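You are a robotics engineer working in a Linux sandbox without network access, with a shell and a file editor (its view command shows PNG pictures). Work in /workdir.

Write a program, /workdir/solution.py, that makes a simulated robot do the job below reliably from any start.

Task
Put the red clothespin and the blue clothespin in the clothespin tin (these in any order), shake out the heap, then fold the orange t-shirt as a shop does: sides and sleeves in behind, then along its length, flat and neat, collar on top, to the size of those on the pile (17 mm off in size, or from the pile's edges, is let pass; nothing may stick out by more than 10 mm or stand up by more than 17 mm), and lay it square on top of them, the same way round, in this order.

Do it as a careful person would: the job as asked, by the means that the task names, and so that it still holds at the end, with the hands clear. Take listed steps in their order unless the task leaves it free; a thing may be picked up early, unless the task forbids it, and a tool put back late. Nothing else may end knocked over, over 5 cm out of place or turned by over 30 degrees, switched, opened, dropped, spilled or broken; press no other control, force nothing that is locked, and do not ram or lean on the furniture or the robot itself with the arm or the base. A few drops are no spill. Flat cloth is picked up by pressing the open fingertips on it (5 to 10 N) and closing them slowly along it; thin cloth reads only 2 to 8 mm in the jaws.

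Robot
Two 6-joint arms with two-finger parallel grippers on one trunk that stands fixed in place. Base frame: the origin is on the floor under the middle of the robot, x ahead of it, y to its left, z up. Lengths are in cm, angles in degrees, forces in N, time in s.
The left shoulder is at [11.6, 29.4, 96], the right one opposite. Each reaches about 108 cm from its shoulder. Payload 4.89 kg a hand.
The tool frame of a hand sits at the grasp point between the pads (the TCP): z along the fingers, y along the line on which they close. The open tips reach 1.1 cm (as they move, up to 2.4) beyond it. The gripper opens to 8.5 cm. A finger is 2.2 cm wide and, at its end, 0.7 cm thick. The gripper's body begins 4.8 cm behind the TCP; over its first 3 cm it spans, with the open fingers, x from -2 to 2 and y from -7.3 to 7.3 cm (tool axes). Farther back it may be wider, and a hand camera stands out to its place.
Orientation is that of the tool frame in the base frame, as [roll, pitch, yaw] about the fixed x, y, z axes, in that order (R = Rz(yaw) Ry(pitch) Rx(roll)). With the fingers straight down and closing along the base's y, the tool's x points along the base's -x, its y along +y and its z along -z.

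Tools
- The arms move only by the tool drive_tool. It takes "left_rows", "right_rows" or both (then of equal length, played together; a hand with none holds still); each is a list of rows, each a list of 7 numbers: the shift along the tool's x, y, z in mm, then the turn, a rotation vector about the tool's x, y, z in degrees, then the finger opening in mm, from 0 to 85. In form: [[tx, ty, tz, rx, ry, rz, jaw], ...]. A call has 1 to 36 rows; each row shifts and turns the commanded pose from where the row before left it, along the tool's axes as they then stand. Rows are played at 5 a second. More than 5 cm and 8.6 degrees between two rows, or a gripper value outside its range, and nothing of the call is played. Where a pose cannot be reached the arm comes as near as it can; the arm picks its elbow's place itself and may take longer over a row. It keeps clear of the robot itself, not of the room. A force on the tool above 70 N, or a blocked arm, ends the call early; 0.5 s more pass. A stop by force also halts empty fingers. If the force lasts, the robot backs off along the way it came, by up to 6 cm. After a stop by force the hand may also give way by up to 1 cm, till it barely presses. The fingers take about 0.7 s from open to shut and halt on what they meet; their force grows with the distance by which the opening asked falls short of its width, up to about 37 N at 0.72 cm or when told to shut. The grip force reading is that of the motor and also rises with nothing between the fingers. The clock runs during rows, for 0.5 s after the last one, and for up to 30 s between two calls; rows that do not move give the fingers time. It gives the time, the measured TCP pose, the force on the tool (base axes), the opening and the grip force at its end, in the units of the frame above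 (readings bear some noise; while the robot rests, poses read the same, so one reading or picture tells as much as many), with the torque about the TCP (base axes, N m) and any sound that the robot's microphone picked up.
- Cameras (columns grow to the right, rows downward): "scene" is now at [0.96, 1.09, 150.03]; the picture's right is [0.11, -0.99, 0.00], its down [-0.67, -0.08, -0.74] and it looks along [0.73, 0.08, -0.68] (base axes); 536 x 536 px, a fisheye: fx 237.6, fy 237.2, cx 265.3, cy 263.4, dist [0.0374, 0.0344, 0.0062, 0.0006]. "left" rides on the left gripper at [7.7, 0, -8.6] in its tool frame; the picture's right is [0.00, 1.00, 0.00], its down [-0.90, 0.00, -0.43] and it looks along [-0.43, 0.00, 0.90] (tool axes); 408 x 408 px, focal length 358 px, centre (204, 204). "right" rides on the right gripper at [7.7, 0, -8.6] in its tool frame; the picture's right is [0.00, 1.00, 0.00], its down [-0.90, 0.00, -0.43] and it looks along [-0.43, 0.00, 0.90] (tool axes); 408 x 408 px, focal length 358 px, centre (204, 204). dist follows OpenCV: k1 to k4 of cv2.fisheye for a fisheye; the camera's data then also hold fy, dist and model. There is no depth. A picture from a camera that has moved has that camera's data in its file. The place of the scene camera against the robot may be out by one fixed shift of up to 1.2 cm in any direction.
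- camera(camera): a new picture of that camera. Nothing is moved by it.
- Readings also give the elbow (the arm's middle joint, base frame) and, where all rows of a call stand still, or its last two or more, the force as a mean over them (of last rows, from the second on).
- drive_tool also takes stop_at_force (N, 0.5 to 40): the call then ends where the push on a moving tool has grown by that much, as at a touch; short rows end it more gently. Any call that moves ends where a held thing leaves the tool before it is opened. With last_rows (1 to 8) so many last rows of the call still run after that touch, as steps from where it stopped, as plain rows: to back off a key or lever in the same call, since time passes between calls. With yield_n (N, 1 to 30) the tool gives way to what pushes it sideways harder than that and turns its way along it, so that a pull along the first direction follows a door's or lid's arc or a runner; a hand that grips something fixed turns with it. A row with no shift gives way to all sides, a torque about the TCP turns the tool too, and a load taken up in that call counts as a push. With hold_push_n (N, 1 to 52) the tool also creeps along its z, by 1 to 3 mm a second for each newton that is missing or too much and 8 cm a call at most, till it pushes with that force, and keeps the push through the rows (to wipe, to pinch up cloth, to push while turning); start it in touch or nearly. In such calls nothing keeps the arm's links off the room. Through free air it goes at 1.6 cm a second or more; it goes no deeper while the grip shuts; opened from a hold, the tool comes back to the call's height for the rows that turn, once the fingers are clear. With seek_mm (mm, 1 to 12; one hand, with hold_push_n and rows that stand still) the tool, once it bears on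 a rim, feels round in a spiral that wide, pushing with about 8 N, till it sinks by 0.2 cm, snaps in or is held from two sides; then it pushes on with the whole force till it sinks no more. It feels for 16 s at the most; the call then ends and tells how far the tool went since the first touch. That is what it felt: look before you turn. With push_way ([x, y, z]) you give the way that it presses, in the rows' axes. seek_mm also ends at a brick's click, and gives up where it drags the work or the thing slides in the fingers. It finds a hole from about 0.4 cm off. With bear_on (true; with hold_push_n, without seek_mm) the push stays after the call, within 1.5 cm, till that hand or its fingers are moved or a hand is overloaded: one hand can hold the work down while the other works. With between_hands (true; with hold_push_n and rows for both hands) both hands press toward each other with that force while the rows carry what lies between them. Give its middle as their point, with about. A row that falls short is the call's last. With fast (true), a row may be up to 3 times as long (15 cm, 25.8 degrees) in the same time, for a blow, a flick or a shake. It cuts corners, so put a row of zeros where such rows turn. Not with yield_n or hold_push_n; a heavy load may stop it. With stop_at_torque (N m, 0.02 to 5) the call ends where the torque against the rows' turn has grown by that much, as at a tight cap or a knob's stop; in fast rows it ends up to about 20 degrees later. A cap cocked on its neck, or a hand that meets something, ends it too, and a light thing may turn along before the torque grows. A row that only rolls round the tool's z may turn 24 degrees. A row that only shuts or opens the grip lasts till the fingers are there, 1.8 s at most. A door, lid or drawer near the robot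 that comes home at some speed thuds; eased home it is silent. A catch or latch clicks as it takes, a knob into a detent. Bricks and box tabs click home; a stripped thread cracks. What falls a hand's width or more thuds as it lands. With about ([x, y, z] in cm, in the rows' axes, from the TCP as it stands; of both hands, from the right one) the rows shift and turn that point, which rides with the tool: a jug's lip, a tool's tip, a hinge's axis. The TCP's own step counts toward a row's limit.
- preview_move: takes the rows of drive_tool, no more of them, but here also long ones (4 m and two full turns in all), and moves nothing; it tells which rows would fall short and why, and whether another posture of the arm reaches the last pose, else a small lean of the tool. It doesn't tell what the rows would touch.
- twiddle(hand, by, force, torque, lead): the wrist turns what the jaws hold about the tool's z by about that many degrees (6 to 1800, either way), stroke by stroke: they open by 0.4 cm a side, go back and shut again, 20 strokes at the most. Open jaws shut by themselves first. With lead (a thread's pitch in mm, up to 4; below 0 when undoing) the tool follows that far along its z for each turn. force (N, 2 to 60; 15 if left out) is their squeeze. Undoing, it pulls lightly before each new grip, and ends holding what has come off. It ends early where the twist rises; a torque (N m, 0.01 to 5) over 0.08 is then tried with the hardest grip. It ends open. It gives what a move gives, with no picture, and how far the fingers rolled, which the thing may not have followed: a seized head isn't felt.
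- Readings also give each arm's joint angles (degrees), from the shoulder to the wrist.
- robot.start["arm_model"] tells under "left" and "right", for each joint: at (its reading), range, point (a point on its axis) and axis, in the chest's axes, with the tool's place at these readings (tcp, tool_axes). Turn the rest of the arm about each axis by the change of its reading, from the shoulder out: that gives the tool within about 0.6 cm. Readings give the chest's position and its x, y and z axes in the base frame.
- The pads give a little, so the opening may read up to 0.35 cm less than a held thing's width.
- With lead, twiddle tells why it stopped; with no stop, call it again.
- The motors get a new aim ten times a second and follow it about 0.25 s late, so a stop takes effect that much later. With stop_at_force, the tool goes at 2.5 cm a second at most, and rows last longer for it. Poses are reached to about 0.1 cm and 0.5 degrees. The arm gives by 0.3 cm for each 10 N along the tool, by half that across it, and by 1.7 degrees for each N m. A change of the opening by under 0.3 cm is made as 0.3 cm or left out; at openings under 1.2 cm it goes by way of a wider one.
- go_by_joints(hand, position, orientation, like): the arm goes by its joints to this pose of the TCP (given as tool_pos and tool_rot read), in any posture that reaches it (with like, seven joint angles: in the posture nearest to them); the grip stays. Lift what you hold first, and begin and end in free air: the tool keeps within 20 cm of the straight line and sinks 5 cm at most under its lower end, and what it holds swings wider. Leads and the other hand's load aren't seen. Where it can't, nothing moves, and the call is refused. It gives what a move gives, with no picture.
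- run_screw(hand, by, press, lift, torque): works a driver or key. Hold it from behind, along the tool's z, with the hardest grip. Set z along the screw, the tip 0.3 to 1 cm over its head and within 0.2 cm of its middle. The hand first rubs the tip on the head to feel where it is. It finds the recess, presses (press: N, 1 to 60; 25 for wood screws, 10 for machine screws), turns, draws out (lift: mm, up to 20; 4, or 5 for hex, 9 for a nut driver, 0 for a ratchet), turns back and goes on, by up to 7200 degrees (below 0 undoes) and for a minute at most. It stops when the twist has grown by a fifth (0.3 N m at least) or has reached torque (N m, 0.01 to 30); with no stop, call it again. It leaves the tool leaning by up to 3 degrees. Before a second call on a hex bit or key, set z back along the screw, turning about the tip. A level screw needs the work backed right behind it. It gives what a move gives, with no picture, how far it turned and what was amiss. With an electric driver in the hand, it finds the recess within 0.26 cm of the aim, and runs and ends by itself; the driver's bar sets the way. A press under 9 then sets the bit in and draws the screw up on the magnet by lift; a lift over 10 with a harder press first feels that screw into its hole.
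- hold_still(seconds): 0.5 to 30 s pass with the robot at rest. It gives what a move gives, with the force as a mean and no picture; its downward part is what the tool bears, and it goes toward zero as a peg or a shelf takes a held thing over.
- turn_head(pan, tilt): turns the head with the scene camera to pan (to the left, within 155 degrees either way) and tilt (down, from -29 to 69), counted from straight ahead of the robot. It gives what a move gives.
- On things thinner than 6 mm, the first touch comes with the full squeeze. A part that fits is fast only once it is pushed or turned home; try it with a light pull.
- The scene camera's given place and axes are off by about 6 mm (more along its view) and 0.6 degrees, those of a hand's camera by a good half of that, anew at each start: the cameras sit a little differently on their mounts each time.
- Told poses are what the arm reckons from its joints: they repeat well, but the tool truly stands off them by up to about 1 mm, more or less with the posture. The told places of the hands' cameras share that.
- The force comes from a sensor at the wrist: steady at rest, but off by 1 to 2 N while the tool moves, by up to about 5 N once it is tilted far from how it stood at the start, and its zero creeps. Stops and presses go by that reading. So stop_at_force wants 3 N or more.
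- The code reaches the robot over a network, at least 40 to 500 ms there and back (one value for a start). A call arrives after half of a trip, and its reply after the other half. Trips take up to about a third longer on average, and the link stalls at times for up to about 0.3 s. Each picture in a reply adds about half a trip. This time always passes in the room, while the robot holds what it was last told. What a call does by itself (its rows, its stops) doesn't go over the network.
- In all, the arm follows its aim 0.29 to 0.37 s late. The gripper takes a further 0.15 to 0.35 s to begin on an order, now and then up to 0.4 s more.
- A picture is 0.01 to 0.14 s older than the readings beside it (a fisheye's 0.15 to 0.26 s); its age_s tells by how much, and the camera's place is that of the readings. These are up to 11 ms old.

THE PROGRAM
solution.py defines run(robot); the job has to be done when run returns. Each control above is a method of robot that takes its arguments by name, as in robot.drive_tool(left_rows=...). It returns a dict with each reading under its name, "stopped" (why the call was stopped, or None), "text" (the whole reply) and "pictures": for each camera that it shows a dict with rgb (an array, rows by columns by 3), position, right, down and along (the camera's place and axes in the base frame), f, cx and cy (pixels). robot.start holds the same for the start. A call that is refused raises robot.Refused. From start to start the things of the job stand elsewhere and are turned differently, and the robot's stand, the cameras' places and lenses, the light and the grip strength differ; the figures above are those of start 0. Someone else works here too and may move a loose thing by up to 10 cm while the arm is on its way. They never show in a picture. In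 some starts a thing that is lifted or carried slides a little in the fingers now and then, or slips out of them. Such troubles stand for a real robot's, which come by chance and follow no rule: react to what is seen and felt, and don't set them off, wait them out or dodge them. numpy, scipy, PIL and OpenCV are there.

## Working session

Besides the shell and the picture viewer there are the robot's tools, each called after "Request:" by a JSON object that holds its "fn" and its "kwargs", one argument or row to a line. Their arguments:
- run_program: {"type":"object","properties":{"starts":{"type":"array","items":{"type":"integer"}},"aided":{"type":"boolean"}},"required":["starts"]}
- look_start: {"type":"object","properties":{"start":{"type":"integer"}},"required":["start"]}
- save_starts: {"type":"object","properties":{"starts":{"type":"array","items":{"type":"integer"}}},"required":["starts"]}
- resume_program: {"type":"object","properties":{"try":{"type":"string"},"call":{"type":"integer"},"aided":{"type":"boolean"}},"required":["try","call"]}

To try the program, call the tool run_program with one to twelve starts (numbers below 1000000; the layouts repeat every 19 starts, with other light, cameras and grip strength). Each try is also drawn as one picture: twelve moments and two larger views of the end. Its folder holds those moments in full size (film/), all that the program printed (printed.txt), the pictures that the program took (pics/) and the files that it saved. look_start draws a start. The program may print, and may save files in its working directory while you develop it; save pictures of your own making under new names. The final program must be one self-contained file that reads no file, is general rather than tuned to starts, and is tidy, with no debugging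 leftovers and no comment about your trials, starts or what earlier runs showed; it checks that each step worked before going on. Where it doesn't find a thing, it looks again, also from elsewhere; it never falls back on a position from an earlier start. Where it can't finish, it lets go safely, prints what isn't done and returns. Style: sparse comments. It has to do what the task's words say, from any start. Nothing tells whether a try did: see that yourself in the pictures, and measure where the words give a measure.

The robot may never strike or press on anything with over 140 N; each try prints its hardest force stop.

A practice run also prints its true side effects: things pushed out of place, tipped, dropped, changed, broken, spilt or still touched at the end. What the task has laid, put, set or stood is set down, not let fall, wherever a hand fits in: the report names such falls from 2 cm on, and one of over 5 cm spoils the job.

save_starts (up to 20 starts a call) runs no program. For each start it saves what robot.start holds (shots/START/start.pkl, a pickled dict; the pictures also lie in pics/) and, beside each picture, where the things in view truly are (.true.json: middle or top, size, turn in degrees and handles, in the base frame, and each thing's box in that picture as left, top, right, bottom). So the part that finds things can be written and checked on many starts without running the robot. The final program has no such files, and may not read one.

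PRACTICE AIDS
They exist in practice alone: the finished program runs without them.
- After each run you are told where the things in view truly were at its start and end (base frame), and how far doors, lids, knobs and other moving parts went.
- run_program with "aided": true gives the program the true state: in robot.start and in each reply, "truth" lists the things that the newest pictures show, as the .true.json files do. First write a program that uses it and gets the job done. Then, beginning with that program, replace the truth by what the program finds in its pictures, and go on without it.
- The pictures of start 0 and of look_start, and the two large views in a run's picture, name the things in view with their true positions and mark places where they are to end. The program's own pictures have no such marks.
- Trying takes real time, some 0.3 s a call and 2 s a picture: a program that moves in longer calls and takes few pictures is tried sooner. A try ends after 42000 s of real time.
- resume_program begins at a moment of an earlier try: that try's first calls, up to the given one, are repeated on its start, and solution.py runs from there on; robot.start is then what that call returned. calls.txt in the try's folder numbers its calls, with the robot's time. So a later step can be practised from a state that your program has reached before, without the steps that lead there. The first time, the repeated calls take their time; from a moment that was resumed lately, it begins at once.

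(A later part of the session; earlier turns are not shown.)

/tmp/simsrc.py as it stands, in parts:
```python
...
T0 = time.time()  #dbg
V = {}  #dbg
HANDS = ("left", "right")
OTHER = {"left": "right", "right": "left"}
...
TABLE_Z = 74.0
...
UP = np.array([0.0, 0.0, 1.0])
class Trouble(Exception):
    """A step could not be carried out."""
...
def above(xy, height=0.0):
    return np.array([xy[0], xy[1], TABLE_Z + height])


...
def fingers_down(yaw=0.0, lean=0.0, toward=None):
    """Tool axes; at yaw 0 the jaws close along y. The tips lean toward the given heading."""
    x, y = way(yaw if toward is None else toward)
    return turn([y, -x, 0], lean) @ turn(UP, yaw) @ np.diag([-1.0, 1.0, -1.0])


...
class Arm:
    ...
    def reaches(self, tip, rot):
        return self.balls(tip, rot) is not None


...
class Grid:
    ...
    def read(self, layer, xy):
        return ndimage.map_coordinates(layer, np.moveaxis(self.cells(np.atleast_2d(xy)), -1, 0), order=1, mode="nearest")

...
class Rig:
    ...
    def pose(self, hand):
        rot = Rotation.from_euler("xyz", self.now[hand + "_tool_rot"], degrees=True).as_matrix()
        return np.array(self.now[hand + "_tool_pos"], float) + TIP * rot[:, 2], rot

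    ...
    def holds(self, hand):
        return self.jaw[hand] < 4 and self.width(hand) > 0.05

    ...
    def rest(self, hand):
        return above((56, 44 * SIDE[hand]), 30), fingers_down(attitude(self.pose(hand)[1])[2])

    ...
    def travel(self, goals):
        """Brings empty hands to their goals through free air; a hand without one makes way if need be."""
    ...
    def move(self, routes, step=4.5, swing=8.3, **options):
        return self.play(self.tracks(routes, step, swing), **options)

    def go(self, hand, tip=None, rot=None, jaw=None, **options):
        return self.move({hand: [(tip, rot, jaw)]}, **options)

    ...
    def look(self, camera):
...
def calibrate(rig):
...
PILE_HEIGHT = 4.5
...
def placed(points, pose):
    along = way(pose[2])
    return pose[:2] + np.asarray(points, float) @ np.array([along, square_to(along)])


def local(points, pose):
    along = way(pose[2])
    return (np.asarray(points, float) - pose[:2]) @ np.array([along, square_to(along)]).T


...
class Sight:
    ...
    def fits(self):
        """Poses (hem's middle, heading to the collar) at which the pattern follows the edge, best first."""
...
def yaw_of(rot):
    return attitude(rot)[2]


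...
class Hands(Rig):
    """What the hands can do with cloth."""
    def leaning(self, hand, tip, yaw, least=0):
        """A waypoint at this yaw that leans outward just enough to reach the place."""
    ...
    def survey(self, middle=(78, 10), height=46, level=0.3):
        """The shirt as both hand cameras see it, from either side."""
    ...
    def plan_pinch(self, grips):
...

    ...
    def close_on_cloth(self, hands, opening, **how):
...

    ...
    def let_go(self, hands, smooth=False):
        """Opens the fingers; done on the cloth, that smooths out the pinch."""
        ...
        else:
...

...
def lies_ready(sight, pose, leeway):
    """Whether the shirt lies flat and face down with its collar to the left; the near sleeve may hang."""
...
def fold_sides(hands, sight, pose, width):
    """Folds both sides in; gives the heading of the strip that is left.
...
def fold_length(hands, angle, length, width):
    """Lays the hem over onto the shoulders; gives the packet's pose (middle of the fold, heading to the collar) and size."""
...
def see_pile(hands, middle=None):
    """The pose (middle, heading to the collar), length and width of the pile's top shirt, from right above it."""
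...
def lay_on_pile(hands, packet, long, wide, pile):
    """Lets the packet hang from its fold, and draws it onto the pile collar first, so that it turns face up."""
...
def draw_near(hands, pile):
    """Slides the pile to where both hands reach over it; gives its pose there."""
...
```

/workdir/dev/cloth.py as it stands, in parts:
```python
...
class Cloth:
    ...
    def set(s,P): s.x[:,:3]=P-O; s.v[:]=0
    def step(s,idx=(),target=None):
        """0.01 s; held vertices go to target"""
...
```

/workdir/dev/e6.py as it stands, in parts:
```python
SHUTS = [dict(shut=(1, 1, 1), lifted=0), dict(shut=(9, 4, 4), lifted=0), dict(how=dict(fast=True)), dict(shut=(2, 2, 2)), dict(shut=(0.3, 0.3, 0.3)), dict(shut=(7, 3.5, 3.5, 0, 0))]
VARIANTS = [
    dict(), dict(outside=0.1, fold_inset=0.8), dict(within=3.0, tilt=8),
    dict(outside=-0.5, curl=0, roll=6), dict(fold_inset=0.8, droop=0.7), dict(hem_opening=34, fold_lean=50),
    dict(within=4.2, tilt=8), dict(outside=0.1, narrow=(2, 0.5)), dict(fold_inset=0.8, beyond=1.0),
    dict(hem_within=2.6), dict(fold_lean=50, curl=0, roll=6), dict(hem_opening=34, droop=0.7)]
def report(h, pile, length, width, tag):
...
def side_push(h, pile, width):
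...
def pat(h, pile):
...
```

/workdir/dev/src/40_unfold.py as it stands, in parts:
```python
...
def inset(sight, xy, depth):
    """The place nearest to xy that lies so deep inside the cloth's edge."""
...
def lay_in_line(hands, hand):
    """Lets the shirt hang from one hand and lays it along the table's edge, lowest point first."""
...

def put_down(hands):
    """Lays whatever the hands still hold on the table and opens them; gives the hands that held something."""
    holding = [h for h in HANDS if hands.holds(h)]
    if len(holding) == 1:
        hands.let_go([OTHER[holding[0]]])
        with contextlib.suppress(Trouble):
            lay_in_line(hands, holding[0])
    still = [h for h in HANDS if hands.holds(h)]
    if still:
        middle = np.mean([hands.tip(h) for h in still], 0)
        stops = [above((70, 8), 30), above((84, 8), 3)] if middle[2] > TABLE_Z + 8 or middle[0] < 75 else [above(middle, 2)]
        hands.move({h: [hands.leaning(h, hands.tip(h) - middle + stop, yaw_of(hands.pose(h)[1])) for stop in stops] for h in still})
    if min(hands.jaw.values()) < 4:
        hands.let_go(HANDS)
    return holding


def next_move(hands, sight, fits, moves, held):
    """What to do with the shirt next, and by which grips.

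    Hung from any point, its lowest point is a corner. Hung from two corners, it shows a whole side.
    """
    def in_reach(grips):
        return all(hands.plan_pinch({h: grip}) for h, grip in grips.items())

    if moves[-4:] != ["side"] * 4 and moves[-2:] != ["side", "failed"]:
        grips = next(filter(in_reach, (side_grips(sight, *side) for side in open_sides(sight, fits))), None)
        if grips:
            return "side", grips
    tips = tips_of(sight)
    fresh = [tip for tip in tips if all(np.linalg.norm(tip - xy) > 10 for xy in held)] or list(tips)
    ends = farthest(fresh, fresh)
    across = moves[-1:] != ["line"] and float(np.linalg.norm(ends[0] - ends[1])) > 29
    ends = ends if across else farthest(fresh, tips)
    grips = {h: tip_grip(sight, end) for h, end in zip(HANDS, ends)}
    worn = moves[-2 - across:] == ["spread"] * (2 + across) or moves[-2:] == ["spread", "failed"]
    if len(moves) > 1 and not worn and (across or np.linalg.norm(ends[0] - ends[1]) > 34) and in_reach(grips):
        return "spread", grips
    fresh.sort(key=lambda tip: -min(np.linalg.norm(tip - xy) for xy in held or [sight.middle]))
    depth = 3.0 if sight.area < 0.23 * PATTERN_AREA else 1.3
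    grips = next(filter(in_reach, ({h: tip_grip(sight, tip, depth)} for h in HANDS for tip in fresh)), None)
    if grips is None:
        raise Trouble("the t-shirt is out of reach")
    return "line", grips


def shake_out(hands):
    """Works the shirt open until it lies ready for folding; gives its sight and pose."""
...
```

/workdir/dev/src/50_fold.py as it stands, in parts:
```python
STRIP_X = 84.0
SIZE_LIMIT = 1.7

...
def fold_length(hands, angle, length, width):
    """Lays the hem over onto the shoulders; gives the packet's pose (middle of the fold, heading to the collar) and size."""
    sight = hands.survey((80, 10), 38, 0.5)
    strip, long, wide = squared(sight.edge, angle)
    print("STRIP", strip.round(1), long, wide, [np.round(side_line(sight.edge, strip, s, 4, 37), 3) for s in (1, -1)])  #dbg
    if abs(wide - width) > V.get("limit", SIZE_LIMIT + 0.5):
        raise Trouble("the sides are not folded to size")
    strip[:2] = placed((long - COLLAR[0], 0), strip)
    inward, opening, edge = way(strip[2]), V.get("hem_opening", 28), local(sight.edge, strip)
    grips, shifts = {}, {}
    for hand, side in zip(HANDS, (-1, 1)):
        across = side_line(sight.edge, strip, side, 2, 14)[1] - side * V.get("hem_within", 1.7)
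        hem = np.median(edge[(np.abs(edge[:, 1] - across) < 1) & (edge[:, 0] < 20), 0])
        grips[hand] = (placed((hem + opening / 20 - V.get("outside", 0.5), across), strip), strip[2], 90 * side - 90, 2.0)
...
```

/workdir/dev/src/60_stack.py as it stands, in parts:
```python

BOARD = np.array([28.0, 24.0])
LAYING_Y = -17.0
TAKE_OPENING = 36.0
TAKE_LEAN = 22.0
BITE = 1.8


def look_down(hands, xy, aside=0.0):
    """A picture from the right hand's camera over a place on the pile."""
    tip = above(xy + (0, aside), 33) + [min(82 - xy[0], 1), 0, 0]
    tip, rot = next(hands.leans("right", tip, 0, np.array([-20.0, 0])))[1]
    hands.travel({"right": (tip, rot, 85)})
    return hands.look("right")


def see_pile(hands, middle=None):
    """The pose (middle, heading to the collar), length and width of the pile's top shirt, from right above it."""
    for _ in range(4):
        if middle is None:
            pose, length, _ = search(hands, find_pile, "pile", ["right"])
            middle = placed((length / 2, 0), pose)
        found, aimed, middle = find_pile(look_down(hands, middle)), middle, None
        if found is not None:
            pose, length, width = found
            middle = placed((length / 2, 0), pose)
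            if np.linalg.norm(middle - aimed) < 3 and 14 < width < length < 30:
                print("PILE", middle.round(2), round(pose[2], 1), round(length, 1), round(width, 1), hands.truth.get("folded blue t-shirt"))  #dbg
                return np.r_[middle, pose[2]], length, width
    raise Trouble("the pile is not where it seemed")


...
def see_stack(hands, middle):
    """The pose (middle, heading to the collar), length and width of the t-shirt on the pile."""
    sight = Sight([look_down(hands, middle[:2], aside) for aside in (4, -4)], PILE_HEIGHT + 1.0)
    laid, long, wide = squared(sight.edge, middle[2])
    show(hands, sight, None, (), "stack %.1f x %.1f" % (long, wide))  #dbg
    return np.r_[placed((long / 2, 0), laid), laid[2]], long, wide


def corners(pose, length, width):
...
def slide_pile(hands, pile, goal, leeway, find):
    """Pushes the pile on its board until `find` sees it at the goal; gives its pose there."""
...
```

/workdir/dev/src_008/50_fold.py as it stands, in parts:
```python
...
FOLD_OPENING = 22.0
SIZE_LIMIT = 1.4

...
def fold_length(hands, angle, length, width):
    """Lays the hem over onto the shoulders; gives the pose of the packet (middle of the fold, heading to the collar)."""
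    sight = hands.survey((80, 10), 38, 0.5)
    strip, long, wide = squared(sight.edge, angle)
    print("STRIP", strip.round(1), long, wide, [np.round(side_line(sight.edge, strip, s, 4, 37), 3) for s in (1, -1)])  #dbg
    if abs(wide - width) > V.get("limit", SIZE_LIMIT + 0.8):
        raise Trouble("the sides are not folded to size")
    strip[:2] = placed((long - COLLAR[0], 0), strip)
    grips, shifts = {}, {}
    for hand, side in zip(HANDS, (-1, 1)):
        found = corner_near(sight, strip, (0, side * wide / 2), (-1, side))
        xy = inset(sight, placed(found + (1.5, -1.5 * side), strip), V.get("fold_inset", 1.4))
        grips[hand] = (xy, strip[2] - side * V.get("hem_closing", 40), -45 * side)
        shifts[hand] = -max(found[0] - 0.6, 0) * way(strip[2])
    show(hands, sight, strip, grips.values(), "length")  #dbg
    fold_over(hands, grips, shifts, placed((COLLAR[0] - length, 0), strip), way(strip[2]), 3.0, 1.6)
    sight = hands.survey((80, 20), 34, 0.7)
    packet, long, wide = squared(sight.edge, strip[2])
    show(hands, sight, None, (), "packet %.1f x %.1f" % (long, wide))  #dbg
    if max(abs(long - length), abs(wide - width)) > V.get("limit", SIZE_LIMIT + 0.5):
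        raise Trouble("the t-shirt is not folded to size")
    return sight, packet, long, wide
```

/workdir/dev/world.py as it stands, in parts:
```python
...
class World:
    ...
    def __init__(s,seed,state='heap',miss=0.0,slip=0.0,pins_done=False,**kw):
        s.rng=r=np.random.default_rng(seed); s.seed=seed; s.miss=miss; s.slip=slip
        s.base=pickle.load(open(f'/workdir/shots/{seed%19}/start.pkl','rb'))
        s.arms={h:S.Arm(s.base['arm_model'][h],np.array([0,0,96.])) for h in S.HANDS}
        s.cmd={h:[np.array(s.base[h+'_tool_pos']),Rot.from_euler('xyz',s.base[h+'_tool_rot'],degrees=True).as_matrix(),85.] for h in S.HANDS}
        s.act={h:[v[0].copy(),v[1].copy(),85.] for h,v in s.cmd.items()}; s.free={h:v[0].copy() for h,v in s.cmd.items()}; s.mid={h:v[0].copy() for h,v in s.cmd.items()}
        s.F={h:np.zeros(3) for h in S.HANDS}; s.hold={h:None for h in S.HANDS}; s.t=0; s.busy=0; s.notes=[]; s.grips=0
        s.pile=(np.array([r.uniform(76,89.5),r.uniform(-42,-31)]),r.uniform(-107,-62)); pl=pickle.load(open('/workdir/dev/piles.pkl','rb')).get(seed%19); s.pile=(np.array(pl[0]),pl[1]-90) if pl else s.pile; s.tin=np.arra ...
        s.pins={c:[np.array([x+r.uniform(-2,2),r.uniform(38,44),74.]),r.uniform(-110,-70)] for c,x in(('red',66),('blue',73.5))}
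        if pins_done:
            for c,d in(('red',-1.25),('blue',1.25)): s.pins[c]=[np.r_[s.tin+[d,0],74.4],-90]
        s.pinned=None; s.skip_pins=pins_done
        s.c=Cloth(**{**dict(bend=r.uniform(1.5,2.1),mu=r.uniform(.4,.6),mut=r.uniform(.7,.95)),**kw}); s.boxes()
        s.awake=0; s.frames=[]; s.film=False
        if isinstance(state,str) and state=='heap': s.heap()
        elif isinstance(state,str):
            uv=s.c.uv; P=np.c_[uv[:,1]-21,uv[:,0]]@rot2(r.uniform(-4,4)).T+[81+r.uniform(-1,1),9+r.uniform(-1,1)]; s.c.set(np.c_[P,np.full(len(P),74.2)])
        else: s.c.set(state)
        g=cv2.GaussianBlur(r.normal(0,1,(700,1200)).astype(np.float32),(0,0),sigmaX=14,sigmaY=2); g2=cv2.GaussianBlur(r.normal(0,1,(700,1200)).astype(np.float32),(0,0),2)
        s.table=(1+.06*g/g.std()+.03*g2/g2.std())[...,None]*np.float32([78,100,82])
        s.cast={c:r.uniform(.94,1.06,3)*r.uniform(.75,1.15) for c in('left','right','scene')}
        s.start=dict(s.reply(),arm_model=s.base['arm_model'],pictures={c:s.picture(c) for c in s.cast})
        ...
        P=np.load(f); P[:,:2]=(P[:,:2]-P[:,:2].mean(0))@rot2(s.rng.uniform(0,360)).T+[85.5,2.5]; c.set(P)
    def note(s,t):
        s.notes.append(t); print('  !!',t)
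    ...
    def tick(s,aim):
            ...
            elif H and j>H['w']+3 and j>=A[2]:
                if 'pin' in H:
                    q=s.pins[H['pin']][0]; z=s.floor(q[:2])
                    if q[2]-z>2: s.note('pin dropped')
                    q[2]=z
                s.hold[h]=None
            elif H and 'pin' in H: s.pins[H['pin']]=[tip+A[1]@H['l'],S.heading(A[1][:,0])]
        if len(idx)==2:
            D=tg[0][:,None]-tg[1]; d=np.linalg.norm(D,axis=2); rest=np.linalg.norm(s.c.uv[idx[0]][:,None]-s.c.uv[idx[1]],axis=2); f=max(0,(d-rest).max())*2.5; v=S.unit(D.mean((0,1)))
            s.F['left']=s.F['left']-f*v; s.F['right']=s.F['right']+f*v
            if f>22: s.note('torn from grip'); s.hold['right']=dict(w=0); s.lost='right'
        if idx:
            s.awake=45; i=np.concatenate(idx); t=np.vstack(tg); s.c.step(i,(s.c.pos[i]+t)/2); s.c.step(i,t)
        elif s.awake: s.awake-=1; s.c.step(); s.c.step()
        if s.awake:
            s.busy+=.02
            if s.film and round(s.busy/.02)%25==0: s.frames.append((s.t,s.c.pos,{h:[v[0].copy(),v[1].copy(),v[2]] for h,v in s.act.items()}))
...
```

```bash
cd /workdir/dev; python3 - <<'E'
s=open('world.py').read()
s=s.replace("rest=np.linalg.norm(s.c.uv[idx[0]][:,None]-s.c.uv[idx[1]],axis=2); f=max(0,(d-rest).max())*2.5","rest=s.geo()[np.ix_(idx[0],idx[1])]; f=max(0,(d-rest-1.0).max())*2.5")
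s=s.replace("    def note(s,t):","""    def geo(s):
        if not hasattr(s,'_geo'):
            uv=s.c.uv; D=np.linalg.norm(uv[:,None]-uv,axis=2)
            for sg in(1,-1):
                a=np.array([16*sg,24.8]); r=(uv-a)*[sg,1]; ang=(np.degrees(np.arctan2(r[:,1],r[:,0]))+60)%360; n=np.linalg.norm(r,axis=1)
                D=np.where(np.abs(ang[:,None]-ang)>180,np.maximum(D,n[:,None]+n),D)
            s._geo=D
        return s._geo
    def note(s,t):""",1)
s=s.replace("""        elif isinstance(state,str):
""","""        elif isinstance(state,str) and state=='ready':
            uv=s.c.uv; P=S.placed(np.c_[uv[:,1],uv[:,0]],S.FLAT+[r.uniform(-1,1),r.uniform(-1,1),r.uniform(-5,5)]); over=np.maximum(57.7-P[:,0],0); s.c.set(np.c_[P[:,0]+over*.95,P[:,1],74.3-over])
            for k in range(100): s.c.step()
        elif isinstance(state,str):
""",1)
open('world.py','w').write(s)
E
cat > e7.py <<'E'
exec(open('/workdir/dev/e6.py').read())
def experiment(robot, k):
    V.update(dict(limit=4.0)); V.update(eval(os.environ.get('VV','{}')))
    h = Hands(robot)
    home, length, width = see_pile(h)
    sight = h.survey(); pose = sight.fits()[0][1]; print(lies_ready(sight, pose, 1))
    angle = fold_sides(h, sight, pose, width)
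    packet = fold_length(h, angle, length + 0.3, width)
    pile = draw_near(h, see_pile(h, home[:2])[0])
    lay_on_pile(h, *packet, pile)
    result = [report(h, pile, length, width, "laid")]
    side_push(h, pile, width)
    result.append(report(h, pile, length, width, "pushed"))
    pat(h, pile)
    return round(length,1), round(width,1), np.round(packet[1:],1).tolist(), result
import os
E
time python3 sim.py e7.py "state='ready',pins_done=True,bend=.9,kc=.12,ky=.15,th=.38" 0 1 2 3
```

```text
0 t127 busy35 real34 grips8 (np.float64(21.7), np.float64(18.2), [21.8, 16.5], [(np.float64(21.3), np.float64(19.3), [-2.0, 0.5], np.float64(-0.4)), (np.float64(21.3), np.float64(19.3), [-2.0, 0.6], np.float64(-0.5))]) []
1 t129 busy35 real34 grips8 (np.float64(21.7), np.float64(18.2), [21.4, 17.4], [(np.float64(22.1), np.float64(19.1), [-0.1, 0.8], np.float64(1.6)), (np.float64(22.1), np.float64(19.1), [-0.1, 0.8], np.float64(1.5))]) []
2 t126 busy35 real34 grips8 (np.float64(21.8), np.float64(18.3), [21.4, 17.4], [(np.float64(22.5), np.float64(22.3), [-0.2, 0.5], np.float64(-0.8)), (np.float64(22.5), np.float64(22.3), [-0.2, 0.6], np.float64(-1.1))]) []
3 t127 busy34 real37 grips8 (np.float64(21.6), np.float64(18.2), [20.9, 17.8], [(np.float64(20.7), np.float64(20.0), [-1.2, 0.1], np.float64(-0.6)), (np.float64(20.8), np.float64(20.0), [-1.2, 0.1], np.float64(-0.4))]) []

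real	1m13.660s
user	2m15.223s
sys	0m1.174s
```

```bash
cd /workdir/dev; grep -v "drive\|jaws\|SIGHT\|^FOLD\|^LAY" /tmp/m/start0/log.txt; ls /tmp/m/start0; cat rows.py; python3 rows.py 0.7 0 8 /tmp/m/start0 /tmp/m/start1 /tmp/m/start2 /tmp/m/start3
```

```text
PILE [ 83.27 -34.67] -16.0 21.7 18.2 None
   ready? [ 74.6 -11.1  94. ] neck 0.6 body 0.35 0.55 sleeve 3.1 False
True
   corner left [ 30.5 -25.2]
   corner right [  0.4 -15.4]
GRAB left [[-25, 29]]
GRAB right [[-16, 3]]
DRAWN [-0.2 -0.2 -0.4] [-0.7 -0.8  1.4]
HEAD SAID [ 85.4 -11.5  95.4]
FAR EDGE off [0.6, 2.0] [ 85.4 -11.7  94.6]
   corner left [30.2 24.2]
   corner right [ 0.2 15.5]
GRAB left [[22, 29]]
GRAB right [[13, 1]]
STRIP [ 85.6 -11.7  97.5] 42.73751820291292 17.28135096486365 [array([0.017, 7.959]), array([-0.017, -7.411])]
   hem left 1.0 -4.5
   hem right 1.3 6.3
GRAB left [[-10, 0]]
GRAB right [[10, 0], [5, 0]]
PACKET [82.9  8.9 98.4] [ 8.4 -8.1]
PILE [ 83.27 -34.66] -16.0 21.7 18.2 None
PILE [ 82.6  -16.96] -16.0 21.8 18.2 None
TAKE 34 -6 52 4.660448983535295
GRAB left [[-5, 18], [-14, 19], [-3, 23]]
GRAB right [[5, 18], [13, 18], [6, 23]]
MISSES laid 21.3 19.3 [-2.   0.5] -0.4 [[-1.7, 1.1], [-1.9, 0.1], [-2.1, 1.0], [-2.3, -0.1]]
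MISSES pushed 21.3 19.3 [-2.   0.6] -0.5 [[-1.7, 1.2], [-1.9, 0.1], [-2.1, 1.0], [-2.3, -0.1]]
end.npy
end.png
log.txt
top_004.png
top_010.png
top_014.png
top_022.png
top_036.png
top_038.png
import sys,glob,cv2,numpy as np
# rows.py scale first count dirs...   one row of top views per dir
scale,first,n=float(sys.argv[1]),int(sys.argv[2]),int(sys.argv[3]); rows=[]
for d in sys.argv[4:]:
    fs=sorted(glob.glob(d+'/top_*.png'))[first:][:n]; ims=[]
    for f in fs:
        im=cv2.imread(f)[:305,:400]; im=cv2.resize(im,None,fx=scale,fy=scale,interpolation=cv2.INTER_AREA); cv2.putText(im,d.split('start')[-1]+'/'+f[-6:-4],(2,12),0,0.42,(0,255,255),1); ims.append(im)
    if ims: rows.append(np.hstack(ims+[ims[0]*0]*(n-len(ims))))
cv2.imwrite('/tmp/o.png',np.vstack(rows))
```

View /tmp/o.png

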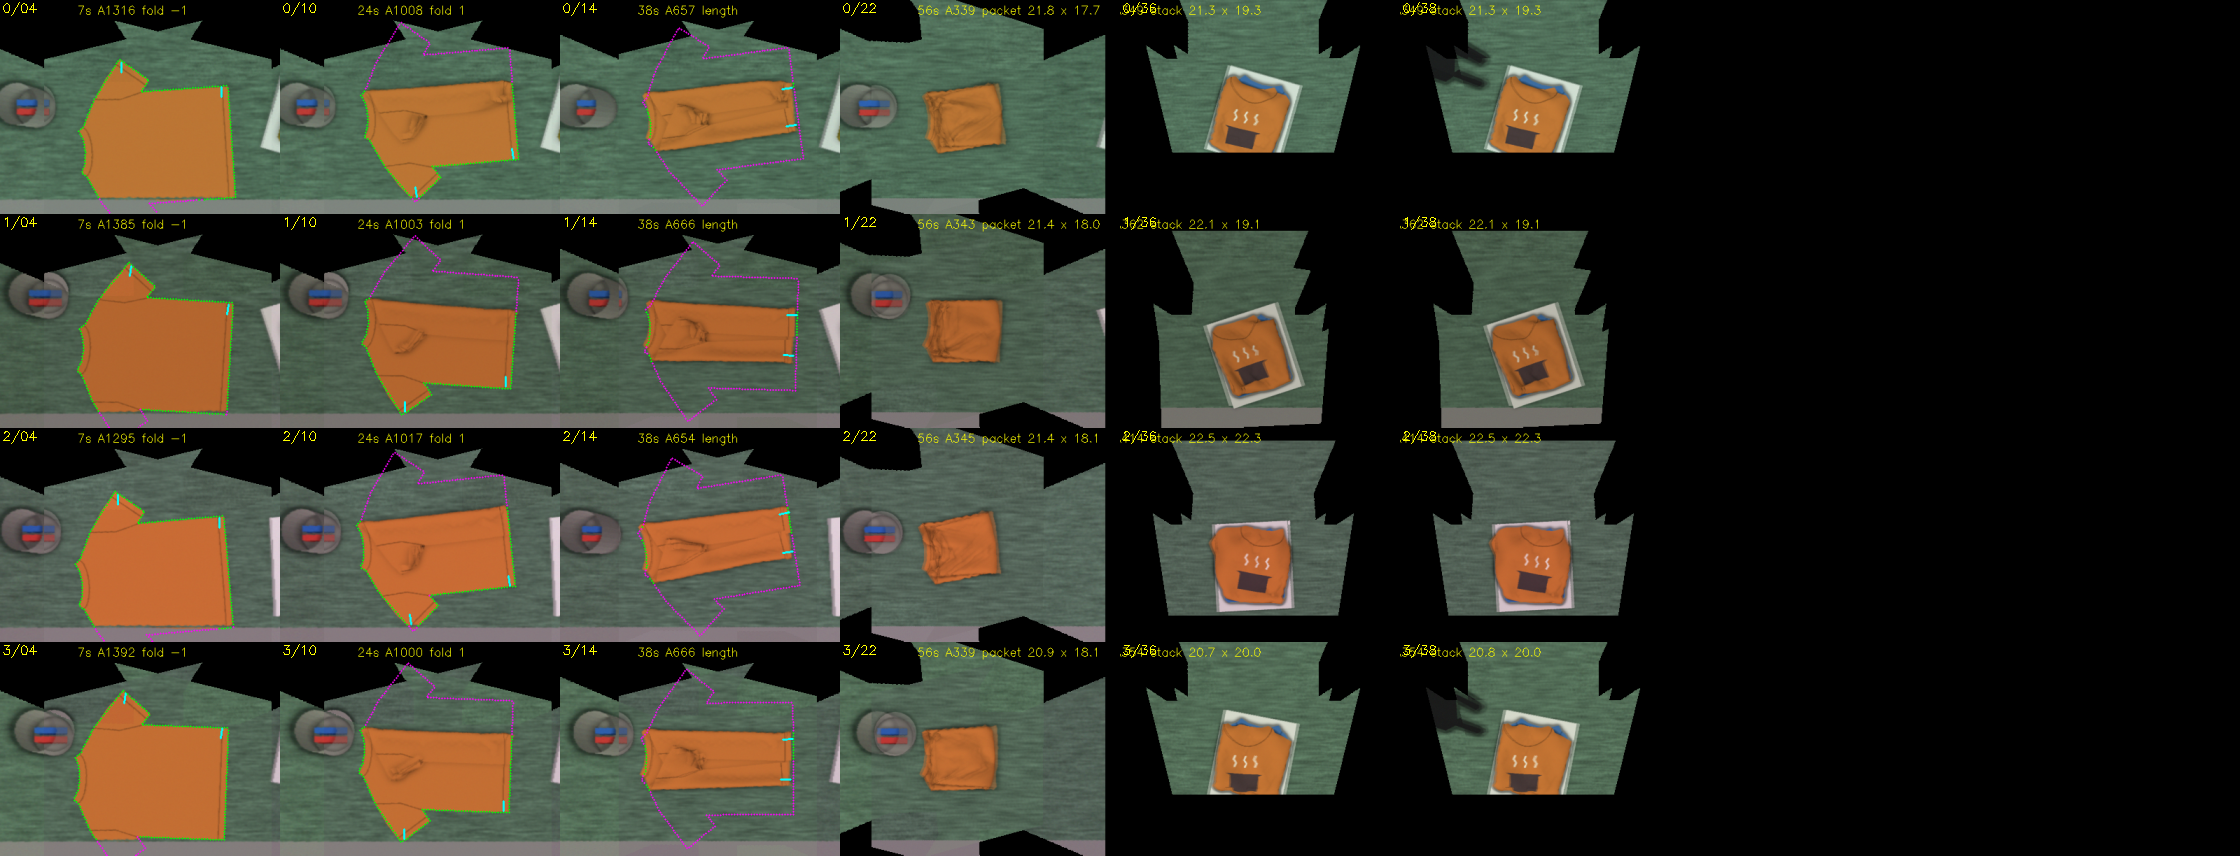

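```bash
cd /workdir/dev; sed -n '/^def see_stack/,$p' src_008/60_stack.py; cat build.py; cat /tmp/st.py; ls /workdir/runs/008 /workdir/runs/008/* | head -60
```

```text
def see_stack(hands, pile):
    """The pose (middle, heading to the collar), length and width of the t-shirt on the pile."""
    sight = Sight([look_down(hands, pile[:2], aside) for aside in (4, -4)], PILE_HEIGHT + 0.8)
    laid, long, wide = squared(sight.edge, pile[2])
    show(hands, sight, None, (), "stack %.1f x %.1f" % (long, wide))  #dbg
    return np.r_[placed((long / 2, 0), laid), laid[2]], long, wide


def corners(pose, length, width):
    return placed([(u * length / 2, v * width / 2) for u in (-1, 1) for v in (1, -1)], pose)


def draw_near(hands, pile):
    """Slides the pile to where both hands reach over it; gives its pose there."""
    angle = min(pile[2], 14)
    goal = np.array([np.clip(pile[0] - (LAYING_Y - pile[1]) * np.tan(np.radians(pile[2] + angle) / 2), 76, 82.5), LAYING_Y, angle])
    for _ in range(4):
        if np.abs(pile - goal)[:2].max() < 2.5:
            break
        push_board(hands, pile, goal)
        pile = see_pile(hands, goal[:2])[0]
    return pile


def stack(hands, packet, long, wide):
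    """Lays the folded t-shirt on the pile, and leaves the pile where it stood."""
    home, length, width = see_pile(hands)
    pile = draw_near(hands, home)
    lay_on_pile(hands, packet, long, wide, pile)
    laid, long, wide = see_stack(hands, pile)
    misses = local(corners(laid, long, wide), pile) - corners(np.zeros(3), length, width)
    print("MISSES", misses.round(1).tolist())  #dbg
    offset = np.r_[local(pile[:2], laid), pile[2] - laid[2]]
    for _ in range(4):
        if np.abs(pile - home)[:2].max() < 1.0:
            break
        push_board(hands, pile, home)
        laid = see_stack(hands, home)[0]
        pile = np.r_[placed(offset[:2], laid), laid[2] + offset[2]]
        print("BACK", pile.round(1), home.round(1), hands.truth.get("folded blue t-shirt"))  #dbg
    return np.abs(misses).max()
import sys,glob,pickle,re
# usage: build.py out main.py [rel]
out=sys.argv[1]; files=sorted(glob.glob('/workdir/dev/src/[0-8]*.py'))+[a for a in sys.argv[2:] if a.endswith('.py')]
rel='rel' in sys.argv
s=''.join(open(f).read() for f in files)
if rel:
    s=''.join(l.replace('#rel ','') for l in s.splitlines(True) if not l.rstrip().endswith('#dbg'))
    s=re.sub(r'\n{4,}','\n\n\n',s); s=re.sub(r'\n\n\n(    )',r'\n\n\1',s)
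else:
    s+='\nDEV_MODEL='+repr(pickle.load(open('/workdir/shots/0/start.pkl','rb'))['arm_model'])+'\n'
open(out,'w').write(s.rstrip()+'\n'); compile(s,out,'exec')
import sys,pickle,glob; sys.path.insert(0,'/workdir/dev')
from sol import *
def load(d,n):
    s=pickle.load(open(glob.glob('%s/shot_%03d_*'%(d,n))[0],'rb')); return Picture(s['data']),s
def relief(pics,grid,levels,sh=(0,0)):
    sc=[]
    for z in levels:
        I=[]
        for k,p in enumerate(pics):
            g=np.log(grid.view(p,z)[0].sum(-1)+10); g=cv2.GaussianBlur(g,(0,0),.8)-cv2.GaussianBlur(g,(0,0),3); g=g/np.sqrt(cv2.GaussianBlur(g*g,(0,0),3)+1e-5); I.append(np.roll(g,sh,(0,1)) if k else g)
        sc.append(cv2.GaussianBlur(I[0]*I[1],(0,0),4))
    sc=ndimage.gaussian_filter1d(np.array(sc),.7,axis=0); return levels[sc.argmax(0)],sc.max(0)
out=[]
for d,n,base in (('1',17,0),('1',23,0),('5',23,0),('1',27,0),('1',41,4.45),('5',41,4.45)):
    d='/workdir/runs/008_start'+d; (a,s),(b,_)=load(d,n if n!=17 else 19),load(d,n+1 if n!=17 else 20); c=Sight([a,b],base+.5).middle; g=Grid((c[0]-16,c[0]+16,c[1]-24,c[1]+24),.13)
    lv=np.arange(-.6,7,.15)+base; m=orange(g.view(a,base+1)[0])
    best=max(range(-6,7),key=lambda k:relief([a,b],g,lv[::2],(k,0))[1][m].mean()); z,q=relief([a,b],g,lv,(best,0)); z=z-base
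    print(n,best,q[m].mean(),np.percentile(z[m&(q>.45)],[5,25,50,75,95]).round(1),'table',np.median(z[~m&(q>.5)]))
    col=cv2.applyColorMap(np.clip(z/5*255,0,255).astype(np.uint8),cv2.COLORMAP_TURBO); col[q<.4]=0
    out.append(np.vstack([g.view(a,base+1)[0][...,::-1].astype(np.uint8)[:240,:360],col[:240,:360]]))
cv2.imwrite('/tmp/o.png',np.vstack([np.hstack(out[:3]),np.hstack(out[3:])]))ls: cannot access '/workdir/runs/008': No such file or directory
ls: cannot access '/workdir/runs/008/*': No such file or directory
```

```bash
cd /workdir/dev; python3 - <<'E'
s=open('src/60_stack.py').read()
a=s.index("def look_down("); b=s.index("def see_pile(")
s=s[:a]+'''def look_down(hands, xy):
    """A picture from the right hand's camera over a place on the pile, as steep as the arm allows."""
    for lean in range(-24, 25, 6):
        rot = fingers_down(0, lean)
        tip = above(xy + (2, 0), PILE_HEIGHT) - rot @ IN_VIEW
        if hands.arms["right"].reaches(tip + [1, 0, 1], rot):
            break
    hands.travel({"right": (tip, rot, 85), "left": hands.rest("left")})
    return hands.look("right")


'''+s[b:]
s=s.replace("BITE = 1.8\n","BITE = 1.8\nIN_VIEW = np.array([-9.0, 0.0, 24.0])\n")
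s=s.replace("look_down(hands, middle[:2], aside) for aside in (4, -4)","look_down(hands, middle[:2] + (0, aside)) for aside in (4, -4)")
s+='''

def clear_pile(hands, pile):
    """Takes the t-shirt off the pile's board, if it lies there, and lays it on the table."""
    for _ in range(4):
        sight = hands.survey(pile[:2], level=PILE_HEIGHT)
        if not np.all(np.abs(local(sight.points, pile)) < BOARD / 2, axis=1).any():
            return
        poses = hands.plan_pinch({"left": (inset(sight, placed((4, 2), pile), 3), pile[2] + 90)})
        if poses is None:
            break
        tip, rot = poses["left"]
        hands.travel({"left": (tip + 12 * UP, rot, 40), "right": hands.rest("right")})
        hands.go("left", tip, step=0.4, stop_at_force=4)
        hands.close_on_cloth(["left"], 40, lifts=(1.5, 4.5))
        if hands.holds("left"):
            lay_in_line(hands, "left")
    raise Trouble("the t-shirt does not come off the pile")


def stack(hands, packet, home, size):
    """Lays the folded t-shirt on the pile and slides the pile back to where it stood.

    A shirt that does not lie right is taken off again while there is time to fold it anew.
    """
    pile = home = see_pile(hands, home[:2])[0]
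    try:
        pile = draw_near(hands, home)
        lay_on_pile(hands, *packet, pile)
        V.get("after", lambda *_: 0)(hands, pile, size)  #dbg
        laid, *found = see_stack(hands, pile)
        misses = local(corners(laid, *found), pile) - corners(np.zeros(3), *size)
        print("STACK", np.round(found, 1), misses.round(1).tolist(), hands.truth.get("orange t-shirt"))  #dbg
        square = np.abs(misses).max() < EDGE_LIMIT and np.abs(found - size).max() < SIZE_LIMIT
        if not square and time_left(hands):
            raise Trouble("the t-shirt does not lie square on the pile")
    except Trouble:
        lay_down(hands)
        clear_pile(hands, pile)
        slide_pile(hands, see_pile(hands, pile[:2])[0], home, 1.2, lambda near: see_pile(hands, near[:2])[0])
        raise

    def beneath(near):
        shirt = see_stack(hands, near)[0]
        return np.r_[placed(local(pile[:2], laid), shirt), shirt[2] + pile[2] - laid[2]]

    slide_pile(hands, pile, home, 1.2, beneath)
    if not square:
        raise Trouble("the t-shirt does not lie square on the pile")
'''
s=s.replace("BOARD = np.array([28.0, 24.0])\n","BOARD = np.array([28.0, 24.0])\nEDGE_LIMIT = 1.55\n")
open('src/60_stack.py','w').write(s)

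s=open('src/40_unfold.py').read()
a=s.index("def put_down("); b=s.index("def next_move(")
s=s[:a]+'''def lay_down(hands):
    """Lays whatever the hands still hold on the middle of the table, and opens them."""
    holding = [h for h in HANDS if hands.holds(h)]
    if holding:
        middle = np.mean([hands.tip(h) for h in holding], 0)
        stops = [above((70, 14), 30), above((84, 14), 3)] if middle[2] > TABLE_Z + 4 or middle[0] < 75 else [above(middle, 2)]
        idle = [h for h in HANDS if h not in holding]
        if idle:
            hands.let_go(idle)
            hands.move({h: [(hands.tip(h) + 4 * UP,), hands.rest(h)] for h in idle})
        hands.move({h: [hands.leaning(h, hands.tip(h) - middle + stop, yaw_of(hands.pose(h)[1])) for stop in stops] for h in holding})
    if min(hands.jaw.values()) < 4:
        hands.let_go(HANDS)


def put_down(hands):
    """After a slip, lays the shirt in line if one hand still has it; gives the hands that held it."""
    holding = [h for h in HANDS if hands.holds(h)]
    if len(holding) == 1:
        hands.let_go([OTHER[holding[0]]])
        with contextlib.suppress(Trouble):
            lay_in_line(hands, holding[0])
    lay_down(hands)
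    return holding


'''+s[b:]
open('src/40_unfold.py','w').write(s)

s=open('src/50_fold.py').read()
s=s.replace("SIZE_LIMIT = 1.7","SIZE_LIMIT = 1.4").replace("SIZE_LIMIT + 0.5","SIZE_LIMIT + 0.8")
open('src/50_fold.py','w').write(s)

open('src/70_run.py','w').write('''

PATIENCE = 800.0


def time_left(hands):
    if time.time() - T0 > V.get("retry_wall", 1e9): return False  #dbg
    return hands.now["t"] < PATIENCE


def fold_and_stack(hands):
    """Shakes the t-shirt out, folds it and lays it on the pile; begins anew where a step goes wrong."""
    home, length, width = see_pile(hands)
    for attempts_left in range(7, -1, -1):
        try:
            angle = fold_sides(hands, *shake_out(hands), width)
            packet = fold_length(hands, angle, length + 0.3, width)
            return stack(hands, packet, home, np.array([length, width]) + 0.45)
        except (Trouble, hands.robot.Refused) as trouble:
            if not attempts_left or not time_left(hands):
                raise
            print("Beginning the t-shirt anew:", trouble)
            lay_down(hands)


def run(robot):
    hands = Hands(robot)
    undone = ["putting the clothespins in the tin", "folding the t-shirt onto the pile"]
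    try:
        calibrate(hands)
        for step in (stow_pins, fold_and_stack):
            step(hands)
            undone.pop(0)
    except (Trouble, robot.Refused) as trouble:
        print(f"Not done: {' and '.join(undone)} ({trouble})")
    with contextlib.suppress(Trouble, robot.Refused):
        lay_down(hands)
        hands.travel({h: (*hands.rest(h), 85) for h in HANDS})
''')

s=open('e6.py').read()
a=s.index("def experiment(")
s=s[:a]+'''def after(h, pile, size):
    length, width = size - 0.45
    RESULT.append(report(h, pile, length, width, "laid"))
    print("TRUTH", h.truth.get("orange t-shirt"))
    if time.time() - T0 < 8600:
        side_push(h, pile, width)
        RESULT.append(report(h, pile, length, width, "pushed"))
        print("TRUTH", h.truth.get("orange t-shirt"))
    if time.time() - T0 < 8800:
        pat(h, pile)


RESULT = []
whole_job = run


def experiment(robot, k):
    V.update(dict(limit=4.0, leeway=0.3, wall=7000, retry_wall=5500, rounds=12, after=after, shuts=[SHUTS[k % 6], SHUTS[(k + 1 + k // 6) % 6]])); V.update(VARIANTS[k % 12]); print(V)
    if hasattr(robot, "skip_pins") and isinstance(robot.skip_pins, bool):
        V.pop("shuts")
    whole_job(robot)
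    return RESULT
'''
open('e6.py','w').write(s)
E
time python3 sim.py e6.py "bend=.9,kc=.12,ky=.15,th=.38" 0 1 2 3 4 5
```

```text
Still running in the background as job /tmp/bash_jobs.1000/4ab91037c428 (pid 7477).1 t832 busy447 real306 grips53 [] []
0 t920 busy505 real342 grips55 [] []
```

```bash
cd /workdir/dev; kill -- -$(cat /tmp/bash_jobs.1000/4ab91037c428/pid); grep -h "SPAN\|SIGHT.*\(side\|line\|spread\|fold\)\|ready\|anew\|Not done\|TIN\|calib\|GRAB" /tmp/m/start1/log.txt | head -70; python3 rows.py 0.42 0 12 /tmp/m/start0 /tmp/m/start1 /tmp/m/start2 /tmp/m/start3
```

```text
calib [129, 84, 84, 75, 68, 70] [-0.02  0.13 -0.18  0.01  0.04 -0.05] 0.0027557544225942365
calib [92, 120, 83, 82, 72, 74] [ 0.01  0.12 -0.18 -0.   -0.01 -0.01] 0.0022226249379926344
TIN [90.67 41.15] {}
TIN [90.67 41.15] {'blue': array([91.94209653, 41.24992143])}
TIN [90.67 41.15] {'blue': array([91.91918315, 41.24998855]), 'red': array([89.39599074, 41.19994641])}
SIGHT 24 235 True line
GRAB left [[-2, 4]]
SIGHT 26 340 True line
GRAB left [[-4, 39], [-25, 29]]
SIGHT 28 412 True spread
GRAB left [[-15, 38]]
GRAB right [[10, 7]]
SPAN 38.3779979188192
SIGHT 30 591 True spread
GRAB left [[1, 38]]
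GRAB right [[16, 4], [12, 0]]
SPAN 33.99549101645866
SIGHT 32 445 True line
GRAB left [[-16, 14]]
SIGHT 34 343 True line
GRAB left [[13, 0]]
SIGHT 36 381 True spread
GRAB left [[16, 3], [9, 0], [11, 5]]
GRAB right [[-24, 32], [-16, 35], [-11, 39]]
SPAN 40.92380596885434
SIGHT 38 431 True line
GRAB left [[-15, 0], [25, 31], [20, 29]]
SIGHT 40 261 True line
GRAB left [[-23, 27], [-7, 39]]
SIGHT 42 384 True spread
GRAB left [[-17, 35], [-8, 41]]
GRAB right [[12, 4]]
SPAN 40.525006432664426
SIGHT 44 454 True line
GRAB left [[15, 27]]
SIGHT 46 439 True spread
GRAB left [[17, 24], [22, 29]]
GRAB right [[-13, 4]]
SPAN 36.002910966123956
Beginning the t-shirt anew: the t-shirt did not come to lie open
SIGHT 48 696 True line
GRAB left [[-15, 1]]
SIGHT 50 334 True line
GRAB left [[-4, 39], [1, 39]]
SIGHT 52 405 True spread
GRAB left [[-4, 36]]
GRAB right [[-3, 0]]
SPAN 33.33976065399337
SIGHT 54 585 True spread
GRAB left [[16, 38]]
GRAB right [[12, 4]]
SPAN 31.456706443208105
SIGHT 56 763 True spread
GRAB left [[-5, 36]]
GRAB right [[-10, 0]]
SPAN 33.85892457371044
SIGHT 58 731 True line
GRAB left [[16, 25], [21, 25]]
SIGHT 60 347 True spread
GRAB left [[21, 25], [17, 29]]
GRAB right [[-8, 2], [-13, 6], [-16, 1]]
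SPAN 35.71170432633976
SIGHT 62 639 True spread
GRAB left [[6, 39]]
GRAB right [[-15, 1], [-16, 7]]
SPAN 40.20430996337487
SIGHT 64 556 True line
GRAB left [[13, 13]]
SIGHT 66 390 True spread
GRAB left [[12, 13]]
```

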